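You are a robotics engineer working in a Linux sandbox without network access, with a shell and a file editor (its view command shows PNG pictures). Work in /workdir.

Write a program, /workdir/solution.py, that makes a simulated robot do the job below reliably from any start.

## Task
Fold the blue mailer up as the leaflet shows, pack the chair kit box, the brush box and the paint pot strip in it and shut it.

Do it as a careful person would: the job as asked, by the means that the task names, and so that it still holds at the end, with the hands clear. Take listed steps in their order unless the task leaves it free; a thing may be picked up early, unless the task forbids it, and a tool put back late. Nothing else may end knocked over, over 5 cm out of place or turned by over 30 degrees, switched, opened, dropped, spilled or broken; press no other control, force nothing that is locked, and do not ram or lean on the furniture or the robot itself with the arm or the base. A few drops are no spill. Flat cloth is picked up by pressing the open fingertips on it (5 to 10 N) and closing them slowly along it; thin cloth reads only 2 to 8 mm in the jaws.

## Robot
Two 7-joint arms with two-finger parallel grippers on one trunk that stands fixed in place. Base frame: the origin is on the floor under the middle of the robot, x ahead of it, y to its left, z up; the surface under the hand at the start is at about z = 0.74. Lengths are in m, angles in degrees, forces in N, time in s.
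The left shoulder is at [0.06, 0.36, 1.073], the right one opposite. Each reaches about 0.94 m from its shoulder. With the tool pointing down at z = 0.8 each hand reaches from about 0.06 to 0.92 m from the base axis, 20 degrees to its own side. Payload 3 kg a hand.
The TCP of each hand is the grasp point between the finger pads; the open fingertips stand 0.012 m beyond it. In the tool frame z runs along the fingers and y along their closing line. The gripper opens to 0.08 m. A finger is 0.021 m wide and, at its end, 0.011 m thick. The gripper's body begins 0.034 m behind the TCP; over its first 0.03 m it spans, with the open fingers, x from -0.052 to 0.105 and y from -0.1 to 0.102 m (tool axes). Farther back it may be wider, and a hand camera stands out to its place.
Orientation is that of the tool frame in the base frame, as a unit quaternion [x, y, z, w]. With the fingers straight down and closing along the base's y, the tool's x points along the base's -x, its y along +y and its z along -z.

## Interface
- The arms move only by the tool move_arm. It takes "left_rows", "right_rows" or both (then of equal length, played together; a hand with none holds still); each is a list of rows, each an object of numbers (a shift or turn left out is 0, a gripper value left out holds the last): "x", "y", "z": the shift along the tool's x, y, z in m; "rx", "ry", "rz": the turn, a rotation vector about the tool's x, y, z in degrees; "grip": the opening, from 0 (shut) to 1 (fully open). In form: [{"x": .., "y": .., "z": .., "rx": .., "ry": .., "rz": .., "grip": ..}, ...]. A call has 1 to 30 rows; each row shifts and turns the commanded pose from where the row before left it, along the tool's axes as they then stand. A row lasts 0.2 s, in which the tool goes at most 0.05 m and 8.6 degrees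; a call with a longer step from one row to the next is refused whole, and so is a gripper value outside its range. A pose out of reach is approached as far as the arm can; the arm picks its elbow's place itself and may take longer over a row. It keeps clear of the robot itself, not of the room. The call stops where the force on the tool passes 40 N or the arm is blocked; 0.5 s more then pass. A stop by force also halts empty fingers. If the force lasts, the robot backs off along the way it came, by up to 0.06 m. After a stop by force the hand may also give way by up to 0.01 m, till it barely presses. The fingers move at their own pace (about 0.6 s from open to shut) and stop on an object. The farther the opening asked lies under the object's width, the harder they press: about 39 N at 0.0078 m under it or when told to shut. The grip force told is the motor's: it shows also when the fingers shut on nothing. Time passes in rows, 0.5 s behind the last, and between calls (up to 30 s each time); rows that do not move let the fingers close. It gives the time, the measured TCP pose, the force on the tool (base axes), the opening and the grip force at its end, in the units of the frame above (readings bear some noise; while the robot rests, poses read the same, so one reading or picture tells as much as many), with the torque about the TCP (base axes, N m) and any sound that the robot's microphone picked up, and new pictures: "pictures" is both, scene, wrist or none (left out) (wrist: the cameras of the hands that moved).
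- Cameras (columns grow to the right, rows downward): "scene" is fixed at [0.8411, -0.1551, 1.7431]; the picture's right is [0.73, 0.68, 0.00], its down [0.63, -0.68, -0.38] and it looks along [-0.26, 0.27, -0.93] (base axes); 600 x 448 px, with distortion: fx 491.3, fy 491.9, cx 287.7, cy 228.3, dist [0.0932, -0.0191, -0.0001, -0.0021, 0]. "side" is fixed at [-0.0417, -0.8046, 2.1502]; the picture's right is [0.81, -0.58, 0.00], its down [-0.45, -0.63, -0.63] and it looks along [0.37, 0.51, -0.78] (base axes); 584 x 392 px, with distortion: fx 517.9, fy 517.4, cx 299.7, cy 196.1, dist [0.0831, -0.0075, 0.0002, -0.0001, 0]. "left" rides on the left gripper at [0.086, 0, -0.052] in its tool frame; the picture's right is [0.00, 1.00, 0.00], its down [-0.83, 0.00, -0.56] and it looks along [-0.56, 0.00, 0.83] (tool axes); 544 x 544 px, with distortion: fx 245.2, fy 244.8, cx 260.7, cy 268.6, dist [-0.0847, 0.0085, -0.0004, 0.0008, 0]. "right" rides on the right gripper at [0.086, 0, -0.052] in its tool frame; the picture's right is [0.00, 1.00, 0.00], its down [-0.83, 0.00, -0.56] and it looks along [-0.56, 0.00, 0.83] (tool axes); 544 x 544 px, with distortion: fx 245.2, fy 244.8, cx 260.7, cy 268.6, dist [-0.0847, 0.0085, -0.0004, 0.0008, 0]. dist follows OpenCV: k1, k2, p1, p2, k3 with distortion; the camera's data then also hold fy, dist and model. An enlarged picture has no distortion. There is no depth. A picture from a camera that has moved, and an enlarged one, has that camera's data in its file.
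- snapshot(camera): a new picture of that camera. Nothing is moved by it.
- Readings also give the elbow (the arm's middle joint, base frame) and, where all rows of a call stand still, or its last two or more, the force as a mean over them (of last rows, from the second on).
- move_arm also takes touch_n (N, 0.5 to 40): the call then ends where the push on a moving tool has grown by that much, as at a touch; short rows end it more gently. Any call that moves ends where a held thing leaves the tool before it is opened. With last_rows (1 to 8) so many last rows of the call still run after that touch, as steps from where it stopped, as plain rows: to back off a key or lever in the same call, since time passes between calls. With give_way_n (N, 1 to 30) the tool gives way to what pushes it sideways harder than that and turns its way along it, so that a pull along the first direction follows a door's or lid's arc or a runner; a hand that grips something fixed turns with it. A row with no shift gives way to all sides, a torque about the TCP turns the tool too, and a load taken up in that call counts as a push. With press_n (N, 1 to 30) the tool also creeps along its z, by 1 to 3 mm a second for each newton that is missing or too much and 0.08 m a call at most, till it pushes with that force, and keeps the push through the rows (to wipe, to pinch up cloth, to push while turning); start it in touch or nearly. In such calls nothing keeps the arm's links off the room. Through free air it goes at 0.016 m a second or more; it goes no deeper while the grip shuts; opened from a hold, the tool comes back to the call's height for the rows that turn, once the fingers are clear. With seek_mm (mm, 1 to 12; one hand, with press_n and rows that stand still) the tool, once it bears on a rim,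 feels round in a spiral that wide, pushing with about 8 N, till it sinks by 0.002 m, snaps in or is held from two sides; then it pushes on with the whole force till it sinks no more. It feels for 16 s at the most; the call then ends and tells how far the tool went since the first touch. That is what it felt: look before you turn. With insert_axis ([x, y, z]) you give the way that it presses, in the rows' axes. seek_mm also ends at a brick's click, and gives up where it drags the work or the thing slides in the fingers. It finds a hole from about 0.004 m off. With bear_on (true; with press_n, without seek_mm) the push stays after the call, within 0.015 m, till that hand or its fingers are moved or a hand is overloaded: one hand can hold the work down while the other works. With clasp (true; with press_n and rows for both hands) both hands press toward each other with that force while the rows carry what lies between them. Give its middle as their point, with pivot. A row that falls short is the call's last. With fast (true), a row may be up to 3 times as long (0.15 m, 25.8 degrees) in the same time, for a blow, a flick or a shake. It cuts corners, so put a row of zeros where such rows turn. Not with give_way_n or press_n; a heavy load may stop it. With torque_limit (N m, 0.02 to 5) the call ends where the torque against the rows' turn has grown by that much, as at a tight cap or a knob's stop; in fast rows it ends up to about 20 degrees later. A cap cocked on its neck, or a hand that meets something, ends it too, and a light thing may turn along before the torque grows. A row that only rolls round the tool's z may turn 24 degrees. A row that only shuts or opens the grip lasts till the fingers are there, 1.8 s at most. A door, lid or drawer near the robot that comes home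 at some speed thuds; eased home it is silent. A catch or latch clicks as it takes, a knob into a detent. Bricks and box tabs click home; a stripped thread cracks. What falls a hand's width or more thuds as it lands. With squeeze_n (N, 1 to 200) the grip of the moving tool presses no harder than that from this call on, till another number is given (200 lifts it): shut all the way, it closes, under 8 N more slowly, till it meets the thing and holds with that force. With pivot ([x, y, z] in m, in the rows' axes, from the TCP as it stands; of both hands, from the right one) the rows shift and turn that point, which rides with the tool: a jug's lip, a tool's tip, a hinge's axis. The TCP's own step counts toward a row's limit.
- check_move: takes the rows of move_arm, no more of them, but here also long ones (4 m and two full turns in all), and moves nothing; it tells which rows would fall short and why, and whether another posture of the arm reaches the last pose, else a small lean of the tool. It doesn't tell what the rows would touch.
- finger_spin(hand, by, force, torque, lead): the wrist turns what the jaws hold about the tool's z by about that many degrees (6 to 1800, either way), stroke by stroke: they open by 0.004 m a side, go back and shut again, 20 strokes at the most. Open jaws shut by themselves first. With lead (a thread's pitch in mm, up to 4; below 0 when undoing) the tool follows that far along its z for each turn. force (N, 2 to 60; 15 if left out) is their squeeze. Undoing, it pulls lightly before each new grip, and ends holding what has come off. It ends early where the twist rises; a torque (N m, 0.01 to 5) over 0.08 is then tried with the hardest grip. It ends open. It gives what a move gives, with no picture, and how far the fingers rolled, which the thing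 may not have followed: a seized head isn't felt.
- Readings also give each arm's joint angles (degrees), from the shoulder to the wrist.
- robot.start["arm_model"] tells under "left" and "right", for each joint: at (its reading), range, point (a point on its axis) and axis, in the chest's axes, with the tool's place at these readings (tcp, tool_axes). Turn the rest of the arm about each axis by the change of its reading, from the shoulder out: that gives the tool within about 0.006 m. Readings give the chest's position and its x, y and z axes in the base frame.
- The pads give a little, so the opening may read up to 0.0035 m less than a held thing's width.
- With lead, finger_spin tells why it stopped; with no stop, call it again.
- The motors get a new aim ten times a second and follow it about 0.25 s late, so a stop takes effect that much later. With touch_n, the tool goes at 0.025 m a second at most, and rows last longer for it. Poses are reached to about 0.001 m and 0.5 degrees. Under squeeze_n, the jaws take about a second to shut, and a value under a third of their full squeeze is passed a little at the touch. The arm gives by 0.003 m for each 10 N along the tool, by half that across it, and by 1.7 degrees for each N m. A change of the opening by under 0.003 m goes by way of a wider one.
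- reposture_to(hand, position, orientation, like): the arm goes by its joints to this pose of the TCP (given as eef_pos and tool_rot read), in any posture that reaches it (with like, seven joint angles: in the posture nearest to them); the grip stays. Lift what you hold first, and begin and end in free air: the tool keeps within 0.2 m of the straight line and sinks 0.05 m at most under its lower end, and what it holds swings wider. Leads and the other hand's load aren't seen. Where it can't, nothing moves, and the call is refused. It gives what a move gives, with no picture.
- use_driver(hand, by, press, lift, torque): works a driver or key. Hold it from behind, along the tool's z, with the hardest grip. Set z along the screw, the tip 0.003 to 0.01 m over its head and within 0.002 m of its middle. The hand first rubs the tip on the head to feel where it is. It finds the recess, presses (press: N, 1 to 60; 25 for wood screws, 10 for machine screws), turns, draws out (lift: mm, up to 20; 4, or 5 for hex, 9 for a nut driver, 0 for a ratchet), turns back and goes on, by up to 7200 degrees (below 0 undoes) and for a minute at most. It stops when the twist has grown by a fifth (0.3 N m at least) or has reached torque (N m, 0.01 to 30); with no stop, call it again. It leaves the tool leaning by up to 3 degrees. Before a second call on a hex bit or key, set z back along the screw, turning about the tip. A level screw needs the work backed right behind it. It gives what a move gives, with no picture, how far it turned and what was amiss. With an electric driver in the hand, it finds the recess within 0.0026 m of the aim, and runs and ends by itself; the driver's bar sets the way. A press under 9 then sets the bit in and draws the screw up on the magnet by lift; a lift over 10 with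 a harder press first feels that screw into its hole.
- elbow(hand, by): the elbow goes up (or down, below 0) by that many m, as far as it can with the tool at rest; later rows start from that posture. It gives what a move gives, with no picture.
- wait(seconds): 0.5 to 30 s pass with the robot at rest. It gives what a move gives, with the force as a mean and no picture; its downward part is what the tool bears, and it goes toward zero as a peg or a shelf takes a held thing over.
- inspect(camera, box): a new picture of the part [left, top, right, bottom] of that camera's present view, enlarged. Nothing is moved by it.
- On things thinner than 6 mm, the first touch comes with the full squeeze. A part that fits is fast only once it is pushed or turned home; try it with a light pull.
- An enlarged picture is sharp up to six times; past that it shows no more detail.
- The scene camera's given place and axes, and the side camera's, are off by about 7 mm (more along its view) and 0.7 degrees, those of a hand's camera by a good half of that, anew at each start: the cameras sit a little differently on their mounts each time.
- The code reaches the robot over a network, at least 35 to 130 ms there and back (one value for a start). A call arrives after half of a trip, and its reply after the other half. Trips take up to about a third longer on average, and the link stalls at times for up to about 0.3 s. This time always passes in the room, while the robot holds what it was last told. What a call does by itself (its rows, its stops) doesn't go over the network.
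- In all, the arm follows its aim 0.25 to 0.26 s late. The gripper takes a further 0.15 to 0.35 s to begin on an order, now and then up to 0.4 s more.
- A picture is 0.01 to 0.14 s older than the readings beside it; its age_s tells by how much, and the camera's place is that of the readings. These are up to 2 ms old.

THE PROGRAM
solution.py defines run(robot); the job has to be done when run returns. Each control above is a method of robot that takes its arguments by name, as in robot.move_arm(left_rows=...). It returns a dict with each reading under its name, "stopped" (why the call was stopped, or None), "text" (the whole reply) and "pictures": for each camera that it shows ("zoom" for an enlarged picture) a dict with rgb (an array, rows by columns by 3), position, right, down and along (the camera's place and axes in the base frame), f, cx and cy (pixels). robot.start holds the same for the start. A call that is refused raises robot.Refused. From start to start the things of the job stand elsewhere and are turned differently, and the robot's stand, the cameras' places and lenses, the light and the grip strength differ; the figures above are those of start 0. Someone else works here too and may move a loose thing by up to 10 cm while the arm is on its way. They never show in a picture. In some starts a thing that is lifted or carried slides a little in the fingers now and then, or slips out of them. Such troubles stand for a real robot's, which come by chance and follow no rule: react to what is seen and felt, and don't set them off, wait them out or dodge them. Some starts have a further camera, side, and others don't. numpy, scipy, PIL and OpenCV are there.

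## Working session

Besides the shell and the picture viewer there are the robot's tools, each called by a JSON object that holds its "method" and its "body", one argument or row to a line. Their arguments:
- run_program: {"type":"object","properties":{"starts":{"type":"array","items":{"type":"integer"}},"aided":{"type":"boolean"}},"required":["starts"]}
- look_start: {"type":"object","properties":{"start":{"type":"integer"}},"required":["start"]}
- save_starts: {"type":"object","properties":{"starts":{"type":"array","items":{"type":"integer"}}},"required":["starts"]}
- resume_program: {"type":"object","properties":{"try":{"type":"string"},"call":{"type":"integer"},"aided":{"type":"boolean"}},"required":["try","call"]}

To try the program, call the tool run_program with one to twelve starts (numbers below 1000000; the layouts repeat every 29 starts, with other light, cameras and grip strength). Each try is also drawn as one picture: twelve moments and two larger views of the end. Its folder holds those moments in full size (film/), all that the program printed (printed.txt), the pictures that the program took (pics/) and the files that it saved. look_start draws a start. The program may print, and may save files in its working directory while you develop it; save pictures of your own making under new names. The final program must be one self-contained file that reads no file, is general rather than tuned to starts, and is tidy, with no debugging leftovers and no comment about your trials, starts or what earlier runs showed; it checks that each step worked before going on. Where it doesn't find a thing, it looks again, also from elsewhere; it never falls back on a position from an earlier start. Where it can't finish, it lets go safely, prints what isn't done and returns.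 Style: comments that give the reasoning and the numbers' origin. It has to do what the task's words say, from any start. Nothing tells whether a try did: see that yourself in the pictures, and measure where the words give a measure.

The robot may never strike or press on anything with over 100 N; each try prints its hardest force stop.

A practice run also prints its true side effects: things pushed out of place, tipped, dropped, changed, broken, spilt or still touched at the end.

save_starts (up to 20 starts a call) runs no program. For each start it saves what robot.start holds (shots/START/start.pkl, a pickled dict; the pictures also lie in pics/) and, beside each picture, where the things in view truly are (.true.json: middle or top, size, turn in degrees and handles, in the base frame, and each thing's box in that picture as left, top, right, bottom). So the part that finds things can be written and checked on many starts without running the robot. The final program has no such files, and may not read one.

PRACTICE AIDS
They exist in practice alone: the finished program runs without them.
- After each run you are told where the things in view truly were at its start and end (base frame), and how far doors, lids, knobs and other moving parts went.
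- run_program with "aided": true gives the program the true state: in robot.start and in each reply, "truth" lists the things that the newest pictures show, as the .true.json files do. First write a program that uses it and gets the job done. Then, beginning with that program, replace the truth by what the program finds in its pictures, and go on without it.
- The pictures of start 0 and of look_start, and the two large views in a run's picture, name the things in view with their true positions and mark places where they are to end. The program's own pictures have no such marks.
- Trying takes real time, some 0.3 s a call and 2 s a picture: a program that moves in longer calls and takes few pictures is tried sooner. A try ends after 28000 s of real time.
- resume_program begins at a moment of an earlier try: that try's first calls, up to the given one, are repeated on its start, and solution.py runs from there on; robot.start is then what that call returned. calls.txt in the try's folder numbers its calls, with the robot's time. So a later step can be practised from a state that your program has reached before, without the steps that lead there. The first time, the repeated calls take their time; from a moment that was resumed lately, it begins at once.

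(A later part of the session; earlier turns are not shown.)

```bash
cd /workdir; ls; wc -l dev/*.py; ls runs | tail -5
```

```text
dev
pics
runs
shots
solution.py
start0
tmp
  138 dev/ch.py
   23 dev/e1.py
   31 dev/e10.py
   51 dev/e11.py
   31 dev/e12.py
   15 dev/e13.py
   20 dev/e14.py
   13 dev/e15.py
   14 dev/e16.py
   25 dev/e17.py
    7 dev/e18.py
   10 dev/e19.py
   32 dev/e2.py
   15 dev/e3.py
   22 dev/e4.py
   18 dev/e5.py
   39 dev/e6.py
   29 dev/e7.py
   36 dev/e8.py
   30 dev/e9.py
   15 dev/layouts.py
  130 dev/lib.py
   22 dev/ortho.py
   28 dev/rs.py
  217 dev/sim.py
   19 dev/t1.py
 1030 total
036_start25
037_start25
038_start25
039_start25
040_start25
```

```bash
cd /workdir; cat dev/lib.py; cat dev/ch.py; cat dev/e19.py; cat dev/mk.sh; cat dev/lg
```

```text
import numpy as np, cv2, json, pickle
from scipy.spatial.transform import Rotation as Rot
np.set_printoptions(precision=4, suppress=True, linewidth=160)
X,Y,Z=np.eye(3)
def rot(axis,deg):
    a=np.asarray(axis,float); return Rot.from_rotvec(a/np.linalg.norm(a)*np.radians(deg)).as_matrix()
def unit(v):
    v=np.asarray(v,float); return v/np.linalg.norm(v)
def frame(z,y):
    z=unit(z); y=np.asarray(y,float); y=unit(y-z*(y@z)); return np.column_stack([np.cross(y,z),y,z])
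DOWN=frame(-Z,Y)
class Bot:
    def __init__(s,robot):
        s.r=robot; s.last=robot.start; s.n=0
        s.cmd={}; s.grip={}; s.err={'left':np.zeros(3),'right':np.zeros(3)}
        for h in('left','right'):
            s.sync(h); s.grip[h]=float(np.clip(s.last[h+'_finger_gap']/0.08,0,1))
    def pose(s,h): return np.array(s.last[h+'_eef_pos']),Rot.from_quat(s.last[h+'_tool_rot']).as_matrix()
    def sync(s,h):
        p,R=s.pose(h); F=s.F(h)*(np.linalg.norm(s.F(h))>2.5); s.cmd[h]=(p-R@((R.T@F)*(0.00015,0.00015,0.0003)),R)
    def F(s,h): return np.array(s.last[h+'_contact_force'])
    def line(s,a,b,step=0.04,turn=7.0,n=None):
        (p0,R0),(p1,R1)=a,b
        w=Rot.from_matrix(R0.T@R1).as_rotvec()
        if n is None: n=max(1,int(np.ceil(max(np.linalg.norm(p1-p0)/step,np.degrees(np.linalg.norm(w))/turn))))
        return [(p0+(p1-p0)*k/n,R0@Rot.from_rotvec(w*k/n).as_matrix()) for k in range(1,n+1)]
    def rows(s,h,poses):
        p,R=s.cmd[h]; out=[]
        for q in poses:
            d=R.T@(q[0]-p); w=np.degrees(Rot.from_matrix(R.T@q[1]).as_rotvec())
            row=dict(x=float(d[0]),y=float(d[1]),z=float(d[2]),rx=float(w[0]),ry=float(w[1]),rz=float(w[2]))
            if len(q)>2 and q[2] is not None: row['grip']=float(q[2])
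            out.append(row); p,R=q[0],q[1]
        return out
    def play(s,paths,**kw):
        n=max(len(v) for v in paths.values())
        paths={h:list(v)+[v[-1][:2]]*(n-len(v)) for h,v in paths.items()}
        pics=kw.pop('pictures',None)
        for i in range(0,n,30):
            a={h+'_rows':s.rows(h,v[i:i+30]) for h,v in paths.items()}
            if pics and i+30>=n: a['pictures']=pics
            s.last=s.r.move_arm(**a,**kw); s.n+=1
            note=extra(s.last)
            for h,v in paths.items():
                s.cmd[h]=v[i:i+30][-1][:2]; s.err[h]=s.pose(h)[0]-s.cmd[h][0]
                if s.last['stopped'] or 'out of reach' in note or 'press_n' in kw or np.linalg.norm(s.F(h))<2.5: s.sync(h)
            if note: print('  ',note[:150])
            if s.last['stopped']:
                if 'passed its limit' in s.last['stopped'] or 'left the tool' in s.last['stopped']: raise RuntimeError('force stop')
                return s.last
        return s.last
    def path(s,h,pts,step=0.04,turn=7.0):
        a=s.cmd[h]; out=[]
        for b in pts:
            b2=(np.array(b[0],float),b[1]); seg=s.line(a,b2,step,turn)
            if len(b)>2: seg[0]=seg[0]+(b[2],)
            out+=seg; a=b2
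        return out
    def go(s,h,*pts,step=0.04,turn=7.0,**kw): return s.play({h:s.path(h,pts,step,turn)},**kw)
    def setgrip(s,h,g,**kw): return s.play({h:[s.cmd[h]+(g,)]},**kw)
    def call(s,name,**kw):
        r=getattr(s.r,name)(**kw); s.n+=1
        if 'left_eef_pos' in r: s.last=r
        return r
    def show(s,h,tag='',M=None):
        p,R=s.pose(h); e=s.err[h]; F=s.F(h)
        if M is not None: p=M.loc(p); e=M.R.T@e; F=M.R.T@F
        print(f"#{s.n} {tag} {h[0]} p={np.round(p*1000,1)} err={np.round(e*1000,1)} F={np.round(F,1)} T={np.linalg.norm(s.last[h+'_torque']):.2f} gap={s.last[h+'_finger_gap']*1000:.1f} q={np.round(s.last[h+'_joint angles']).astype(int).tolist()}")
class Fr:
    def __init__(s,c,yaw): s.c=np.array(c,float); s.yaw=yaw; s.R=rot(Z,yaw)
    def P(s,x,y,z): return s.c+s.R@np.array([x,y,z])/1000.
    def loc(s,p): return s.R.T@(np.array(p)-s.c)
    def T(s,z,y): return s.R@frame(z,y)
def things(r):
    t=r.get('truth',[])
    if isinstance(t,dict): t=t.get('things',t)
    return {x['name']:x for x in t}
def angles(r):
    t=things(r)
    o=' '.join(''.join(w[0] for w in n.split()[2:]).upper()+f"={x['now']:.0f}" for n,x in sorted(t.items()) if 'now' in x)
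    if 'blue mailer' in t: m=t['blue mailer']; o+=f" | {m['centre']} yaw {m['yaw']} tilt {m['tilt']}"
    return o
def mailer(r):
    m=things(r)['blue mailer']; return Fr([m['centre'][0],m['centre'][1],0.74],m['yaw'])
def project(pic,P):
    P=np.asarray(P,float)-pic['position']; z=P@pic['along']; x=P@pic['right']/z; y=P@pic['down']/z
    if 'dist' in pic:
        k1,k2,p1,p2,k3=pic['dist']; r2=x*x+y*y; k=1+r2*(k1+r2*(k2+r2*k3))
        x,y=x*k+2*p1*x*y+p2*(r2+2*x*x),y*k+p1*(r2+2*y*y)+2*p2*x*y
    return np.stack([pic['cx']+pic['f']*x,pic['cy']+pic.get('fy',pic['f'])*y],-1)
CAM=np.array([0.086,0,-0.052]); CAM_ALONG=unit([-0.563,0,0.8264])
def cam_pose(eye,target,right):
    """tool pose that puts the hand camera at eye, looking at target"""
    a=unit(np.array(target)-eye); R=frame(a,right)@frame(CAM_ALONG,Y).T
    return np.array(eye)-R@CAM,R

TIP=np.array([0,0,0.012])
def tip(p,R,off=TIP): return (np.array(p)-R@off,R)
def see(b,tag='',cam='scene'):
    r=b.call('snapshot',camera=cam); print(f'   [{b.n}] {tag}:',angles(r)); return r

def extra(r):
    return ' | '.join(l for l in r['text'].split('\n') if not l.startswith(('time','left_','right_','chest','left joints allow','right joints allow','stops so far')))
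def lean(M,az,t):
    """tool frame whose body leans by t degrees toward azimuth az (mailer frame), camera on the upper side"""
    d=np.array([np.cos(np.radians(az)),np.sin(np.radians(az)),0]); t=np.radians(t)
    z=-Z*np.cos(t)-d*np.sin(t); x=-d*np.cos(t)+Z*np.sin(t)
    return M.R@np.column_stack([x,np.cross(z,x),z])
_LOG=open('log.txt','w') if __name__ not in('lib','__main__') else None
if _LOG:
    _print=print
    def print(*a): _print(*a,file=_LOG,flush=True)
def still(b,h,n=2,**kw): return b.play({h:[b.cmd[h]]*n},**kw)
def bear(b,h,n=15,rows=8):
    R=b.cmd[h][1]
    still(b,h,4,press_n=6,insert_axis=[float(v) for v in R.T@(-Z)])
    r=b.play({h:[b.cmd[h]]*rows},press_n=n,bear_on=True,insert_axis=[float(v) for v in R.T@(-Z)]); b.sync(h); return r

def ang(r,n): return things(r).get('blue mailer '+n,{'now':np.nan})['now']
def drag_to(b,h,c,yaw,n=6,N=5,gain=1.9):
    for k in range(n):
        M=mailer(see(b,'drag'))
        d=np.array(c)-M.c[:2]; da=(yaw-M.yaw+180)%360-180
        if np.linalg.norm(d)<0.005 and abs(da)<4: return M
        R0=M.R@frame(-Z,-Y); R1=rot(Z,da*gain)@R0
        d=d*gain; d*=min(1,0.08/np.linalg.norm(d)); s=M.P(0,0,7)
        b.go(h,tip(s+0.04*Z,R0)+(1,)); b.go(h,tip(s,R0),step=0.02); still(b,h,6,press_n=N); b.sync(h); b.show(h,'down',M)
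        p=b.cmd[h][0]; q=p+np.append(d,0)
        b.go(h,(q,R1),step=0.008,turn=3,press_n=N); b.sync(h); b.show(h,'dragged',M); q=b.cmd[h][0]; b.go(h,(q+0.03*Z,R1),(q+(0.03,-0.15,0.08),R1))
    return mailer(see(b))
OTHER={'left':'right','right':'left'}; SIDE={'left':-1,'right':1}
def cs(a): return np.cos(np.radians(a)),np.sin(np.radians(a))
GR={'right':dict(x=62,r=62,ob=0),'left':dict(x=55,r=52,ob=20)}
def hold(M,h,a,hy=-51.5,hz=1.5,wall=None,back=0):
    """pinch on the front wall; hinge at (hy,hz), tool plane at angle a, wall at angle wall"""
    s=SIDE[h]; c,n=cs(a if wall is None else wall); g=GR[h]
    R=M.R@rot(X,90-a)@rot(Y,s*g['ob'])@frame(-Z,-Y*s)
    return (M.P(s*g['x'],hy-g['r']*c,hz+g['r']*n)-back/1000*R[:,2],R)
def park(b,h):
    b.go(h,((0.45,-0.42*SIDE[h],1.05),DOWN))
def low(p,R):
    """pose whose lowest fingertip corner is at the height of p"""
    return tip(np.array(p)+Z*(0.0105*abs(R[2,0])+0.011*abs(R[2,1])),R)
def down(b,h): return [float(v) for v in b.cmd[h][1].T@-Z]
def pin(b,h,M,x,y,az,t,N):
    R=lean(M,az,t); b.go(h,low(M.P(x,y,110),R)+(0,),low(M.P(x,y,25),R)); b.go(h,low(M.P(x,y,8),R),step=0.01)
    still(b,h,4,press_n=6,insert_axis=down(b,h)); still(b,h,5,press_n=N,insert_axis=down(b,h),bear_on=True)
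    for k in range(2):
        F=b.F(h)*(1,1,0)
        if np.linalg.norm(F)<2: break
        p,R=b.cmd[h]; b.play({h:[(p+F/3500,R)]*3},press_n=N,insert_axis=down(b,h),bear_on=True)
    b.sync(h); b.show(h,'pin',M)
def unpin(b,h):
    p,R=b.cmd[h]; b.go(h,(p+0.02*Z,R),(p+np.array([0.02,-0.08*SIDE[h],0.14]),R))
def seat(b,M,h,N=5,a=90):
    still(b,h,10,press_n=N,insert_axis=down(b,h)); b.sync(h); b.show(h,'seat',M)
    GR[h]['r']=(M.loc(b.pose(h)[0])[2]*1000-1.5)/cs(a)[1]
A0=55
def fork(b,M,st):
    h='right'; pin(b,'left',M,-25,100,160,28,25)
    p,R=hold(M,h,35,wall=-8)
    b.go(h,(p+np.array([-0.04,0,0.1]),R,0.9),(p+np.array([-0.04,0,0.0]),R),step=0.03); b.go(h,(p,R),hold(M,h,35,wall=20),step=0.01)
    b.play({h:[(q[0],q[1],0.9-0.81*k/11) for k,q in enumerate(b.line(b.cmd[h],hold(M,h,40),n=12))]}); b.setgrip(h,0); b.show(h,'pinch',M); st('pinch')
    b.play({h:[hold(M,h,40+(A0-40)*f/52,51.5-(103+f/20)*cs(f)[0],1.5+(103+f/20)*cs(f)[1]) for f in np.linspace(4,52,13)]}); b.show(h,'page',M); st('page')
    b.play({h:[hold(M,h,A0,51.5-104*cs(f)[0],1.5+104*cs(f)[1]) for f in np.linspace(48,26,5)]})
    unpin(b,'left'); st('unpinned')
def backwall(b,M,E,st,BE=92,PH=56):
    h='right'
    N=Fr([E-0.010-0.1186,max(0.02,M.c[1]-0.06),0.74],-90)
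    def link(t):
        be,ph=BE*t,26+(PH-26)*t
        return hold(N,h,A0,118.6-67.1*cs(be)[0]-103*cs(ph)[0],1.5-67.1*cs(be)[1]+103*cs(ph)[1])
    b.go(h,link(0),step=0.02); st('out')
    pin(b,'left',N,-20,195,135,20,25); st('pinned')
    for t0,t1 in((0.05,0.35),(0.4,0.7),(0.73,0.85),(0.88,1)):
        b.play({h:[link(t) for t in np.linspace(t0,t1,6)]}); b.show(h,'link',N); b.show('left','',N); st(f'fold {t1}')
    b.play({h:[link(t) for t in np.linspace(0.95,0.55,6)]}); st('back')
    unpin(b,'left'); park(b,'left'); st('free')
    B=Fr([E+0.085,M.c[1],0.74],-90)
    p,R=b.cmd[h]; b.go(h,(p+0.075*Z,R),hold(B,h,A0,hz=110),step=0.03); st('over')
    b.go(h,hold(B,h,90,hz=5),step=0.01); seat(b,B,h); st('down')
    return B
def pivot(b,M,h,ob):
    """turn the hand about its closing line within the pinch"""
    GR[h]['ob']=ob; b.go(h,hold(M,h,90,hz=0.5),turn=4); b.show(h,'pivot',M)
def work(M,h,t,p=0):
    """closing line across the side wall, body leaning t outward and p to the front"""
    return M.R@rot(X,p)@rot(Y,SIDE[h]*t)@frame(-Z,-X)
def face(M,h,x,y,z,R,off):
    """pose with the fingertip point that lies off (mm) inboard of the tool's axis at (x outward,y,z)"""
    return tip(M.P(SIDE[h]*x,y,z),R,np.array([0,SIDE[h]*off/1000,0.012]))
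def ear(b,M,h,e,st,lam=0,top=170,z=38,rho=30,t=22,p=0):
    R=work(M,h,t,p); hy=51.5+z*np.tan(np.radians(lam))
    def at(a,up=0):
        c,s=cs(a); k=1.5+10.5*abs(c)
        return face(M,h,85+rho*c+k*s,e*(hy-rho*s+k*c),z+up,R,11)
    y=e*(hy+38)
    b.go(h,face(M,h,150,y,130,R,11)+(0,),face(M,h,150,y,z,R,11)); b.go(h,face(M,h,116,y,z,R,11),at(0),step=0.01)
    b.play({h:[at(a) for a in np.arange(10,top+1,10)]}); b.show(h,'ear',M); st('ear held')
    b.play({h:[at(a) for a in np.arange(top-10,60,-10)]}); b.go(h,at(70,50),step=0.02); st('ear')
def tilt(M,h,f,a=90):
    """holder pose with the base tipped up about its back edge"""
    return hold(M,h,a,51.5-103*cs(f)[0],0.5+103*cs(f)[1])
def tipped(y,z,f):
    c,s=cs(f); return 51.5-(51.5-y)*c+z*s,(51.5-y)*s+z*c
def raise_side(b,M,h,st,dx=0,dz=0,F=32,t=48):
    o=OTHER[h]; R=lean(M,90-90*SIDE[h],t)
    def on(x,z,f=F,y=-32): return tip(M.P(SIDE[h]*(x+dx),*np.add(tipped(y,z,f),(0,dz))),R,np.array([0.0105,0,0.012]))
    p=on(250,-16); b.go(h,(p[0]+0.12*Z,p[1],0),p)
    b.play({o:[tilt(M,o,f) for f in np.linspace(3,F,8)]}); b.go(h,on(214,-16),step=0.012); st('under')
    def lift(a,f,r=104): return on(88+r*cs(a)[0],1.5+r*cs(a)[1],f,-32+a*0.2)
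    b.go(h,on(205,5),lift(19,F),step=0.008); st('ramp')
    b.play({h:[lift(a,f) for a,f in zip(np.linspace(22,50,10),np.linspace(F*.9,0,10))],o:[tilt(M,o,f,90-(F-f)/4) for f in np.linspace(F*.9,0,10)]}); st('lowered')
    b.play({h:[lift(a,0) for a in np.linspace(57,97,7)]}); b.play({o:[hold(M,o,a,hz=0.5) for a in np.linspace(85,91,3)]}); st('upright')
    b.go(h,on(60,94,0,-12),on(50,80,0,-12),step=0.008); st('over')
    b.go(h,on(70,105,0,-12),on(130,112,0,-12),on(190,110,0,-12),on(210,150,0,-12),step=0.02); st('raised')
# outer pad's end: x outward, z; lean; gap
ROLL=np.array([(200,85,40,56),(165,55,42,56),(135,32,45,56),(113,44,45,54),(100,50,45,54),(90,52,45,54),(90,52,35,50),(90,50,25,44),(90,45,15,38),(90,38,7,30),(90,35,2,20),(90,34,0,11)],float)
def roll(b,M,h,st,dx=0,dz=0):
    def at(x,z,t,g): return face(M,h,x+dx,-3,z+dz,work(M,h,t),-g/2)+(g/80,)
    b.go(h,at(200,140,40,56),at(*ROLL[0]))
    for k in range(len(ROLL)-1):
        b.play({h:[at(*(ROLL[k]+(ROLL[k+1]-ROLL[k])*u)) for u in np.linspace(0.25,1,4)]})
        if k in(1,4,6,8): st(f'down {k}')
    b.setgrip(h,0); b.show(h,'squeezed',M); st('squeezed')
    b.setgrip(h,0.35); b.go(h,at(99,110,0,28)); st('rolled')
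def lidpt(B,L,v,n=0):
    """(y,z) of the point v along the lid and n off its inner face"""
    c,s=cs(B+L); return 51.5+67.1*cs(B)[0]+v*c-n*s,1.5+67.1*cs(B)[1]+v*s+n*c
def lift_lid(b,M,h,st,L=-35,t=62,top=100):
    R=lean(M,90-90*SIDE[h],t)
    def at(B,x=108,n=-20): return tip(M.P(SIDE[h]*x,*lidpt(B,L,52,n)),R)
    b.go(h,(M.P(SIDE[h]*230,-30,170),DOWN,0),tip(M.P(SIDE[h]*200,100,140),R),at(45,180),at(45),step=0.03); st('under wing')
    b.play({h:[at(B) for B in np.linspace(50,top,12)]}); b.show(h,'lifted',M); st('lifted')
    return at
def overfold_front(b,M,st,N=20):
    h='right'; pin(b,'left',M,-140,-10,180,30,25)
    b.play({h:[hold(M,h,a,hz=0.5) for a in np.linspace(84,62,4)]}); b.setgrip(h,0.45)
    p,R=b.cmd[h]; R1=work(M,h,12)
    def at(a,k=0):
        c,s=cs(a); return tip(M.P(42,-51.5-54*c-(1.5+k)*s,1.5+54*s-(1.5+k)*c),R1,np.array([-0.0105,0,0.012]))
    b.go(h,(p-0.05*R[:,2],R),tip(M.P(42,-125,100),R1)+(0,),tip(M.P(42,-125,35),R1)); st('before')
    b.go(h,at(90),step=0.01); b.play({h:[at(a) for a in np.linspace(97,138,7)]}); b.show(h,'138',M); st('138')
    ax=[float(v) for v in R1.T@M.R@np.array([0,0.3,-0.954])]
    for n in N: still(b,h,5,press_n=n,insert_axis=ax); b.show(h,n,M); st(n)
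    b.play({h:[at(a) for a in np.linspace(135,90,7)]}); b.go(h,tip(M.P(42,-85,50),R1),tip(M.P(42,-85,100),R1),step=0.015); st('over')
    GR[h].update(r=57,ob=30); p,R=hold(M,h,90,hz=1)
    b.go(h,(p-0.05*R[:,2],R,0.6),(p,R),step=0.02); b.setgrip(h,0); b.show(h,'repinch',M); unpin(b,'left'); st('repinched')
def tuckpose(M,h,B,L,T=0,x=58,u=44,e=None):
    y,z=lidpt(B,L,99.5); c,s=cs(B+L+T)
    return (M.P(SIDE[h]*x,y+u*c,z+u*s),M.R@rot(X,(B+L+T if e is None else e)-90)@M.R.T@lean(M,90-90*SIDE[h],90))
def take_tuck(b,M,h,st,B0,L0,B1=94,L1=-24,T1=22):
    b.go(h,(M.P(SIDE[h]*230,-30,170),DOWN,1),tuckpose(M,h,B0+15,L0+5,x=170,e=55),tuckpose(M,h,B0+5,L0,x=130,e=42),tuckpose(M,h,B0+5,L0,e=42),step=0.03); st('at tuck')
    b.setgrip(h,0); b.show(h,'tuck',M); st('tuck pinched')
    B0+=5; T0=42-B0-L0
    b.play({h:[tuckpose(M,h,B0+(B1-B0)*u,L0+(L1-L0)*u*u,T0+(T1-T0)*u) for u in np.linspace(0.1,1,10)]}); b.show(h,'up',M); st('back up')
def straddle(M,h,x,z,t,g,y=-3): return face(M,h,x,y,z,work(M,h,t),-g/2)+(g/80,)
def roll(b,M,h,st,y=-14):
    at=lambda *a: straddle(M,h,*a,y=y)
    b.go(h,at(200,140,40,56),at(*ROLL[0]))
    W=np.r_[ROLL[:9],[(90.5,36,4,36),(91,29,0,33)]]
    for k in range(len(W)-1):
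        b.play({h:[at(*(W[k]+(W[k+1]-W[k])*u)) for u in np.linspace(0.25,1,4)]})
        if k in(1,4,6,7,9): st(f'down {k}')
    for N in (6,15):
        still(b,h,10,press_n=N); b.show(h,'',M); st(N)
    for g0,g1 in((33,22),(22,14),(14,9)):
        p,R=b.cmd[h]; b.play({h:[(p+M.R@X*SIDE[h]*(g0-g)/2000,R,g/80) for g in np.linspace(g0,g1,5)[1:]]},press_n=15); b.show(h,'',M); st(g1)
def run(robot):
    b=Bot(robot); E=0.452
    def st(tag): see(b,tag,'side')
    GR['right'].update(r=57,ob=30); M=Fr([0.541,0.068,0.74],-90); h='left'; o='right'
    b.setgrip(o,0.4); p,R=b.cmd[o]; b.go(o,(p-0.07*R[:,2],R)); st('released')
    take_tuck(b,M,o,st,57,-40)
    roll(b,M,h,st)
    b.setgrip(h,0); st('squeezed')
    b.setgrip(h,0.35); b.go(h,straddle(M,h,99,110,0,28)); st('rolled')
    b.setgrip(o,0.8); st('let go'); see(b,'scene')
#!/bin/bash
cat /workdir/dev/lib.py "$@" > /workdir/solution.py
#!/bin/bash
d=$(ls -d /workdir/runs/* | tail -${1:-1} | head -1); echo $d; sed -E 's/ [A-Z]+=-?[01]( |$)/ /g; s/ [A-Z]+=-?[01]( |$)/ /g' $d/log.txt | cut -c1-${2:-200}
```

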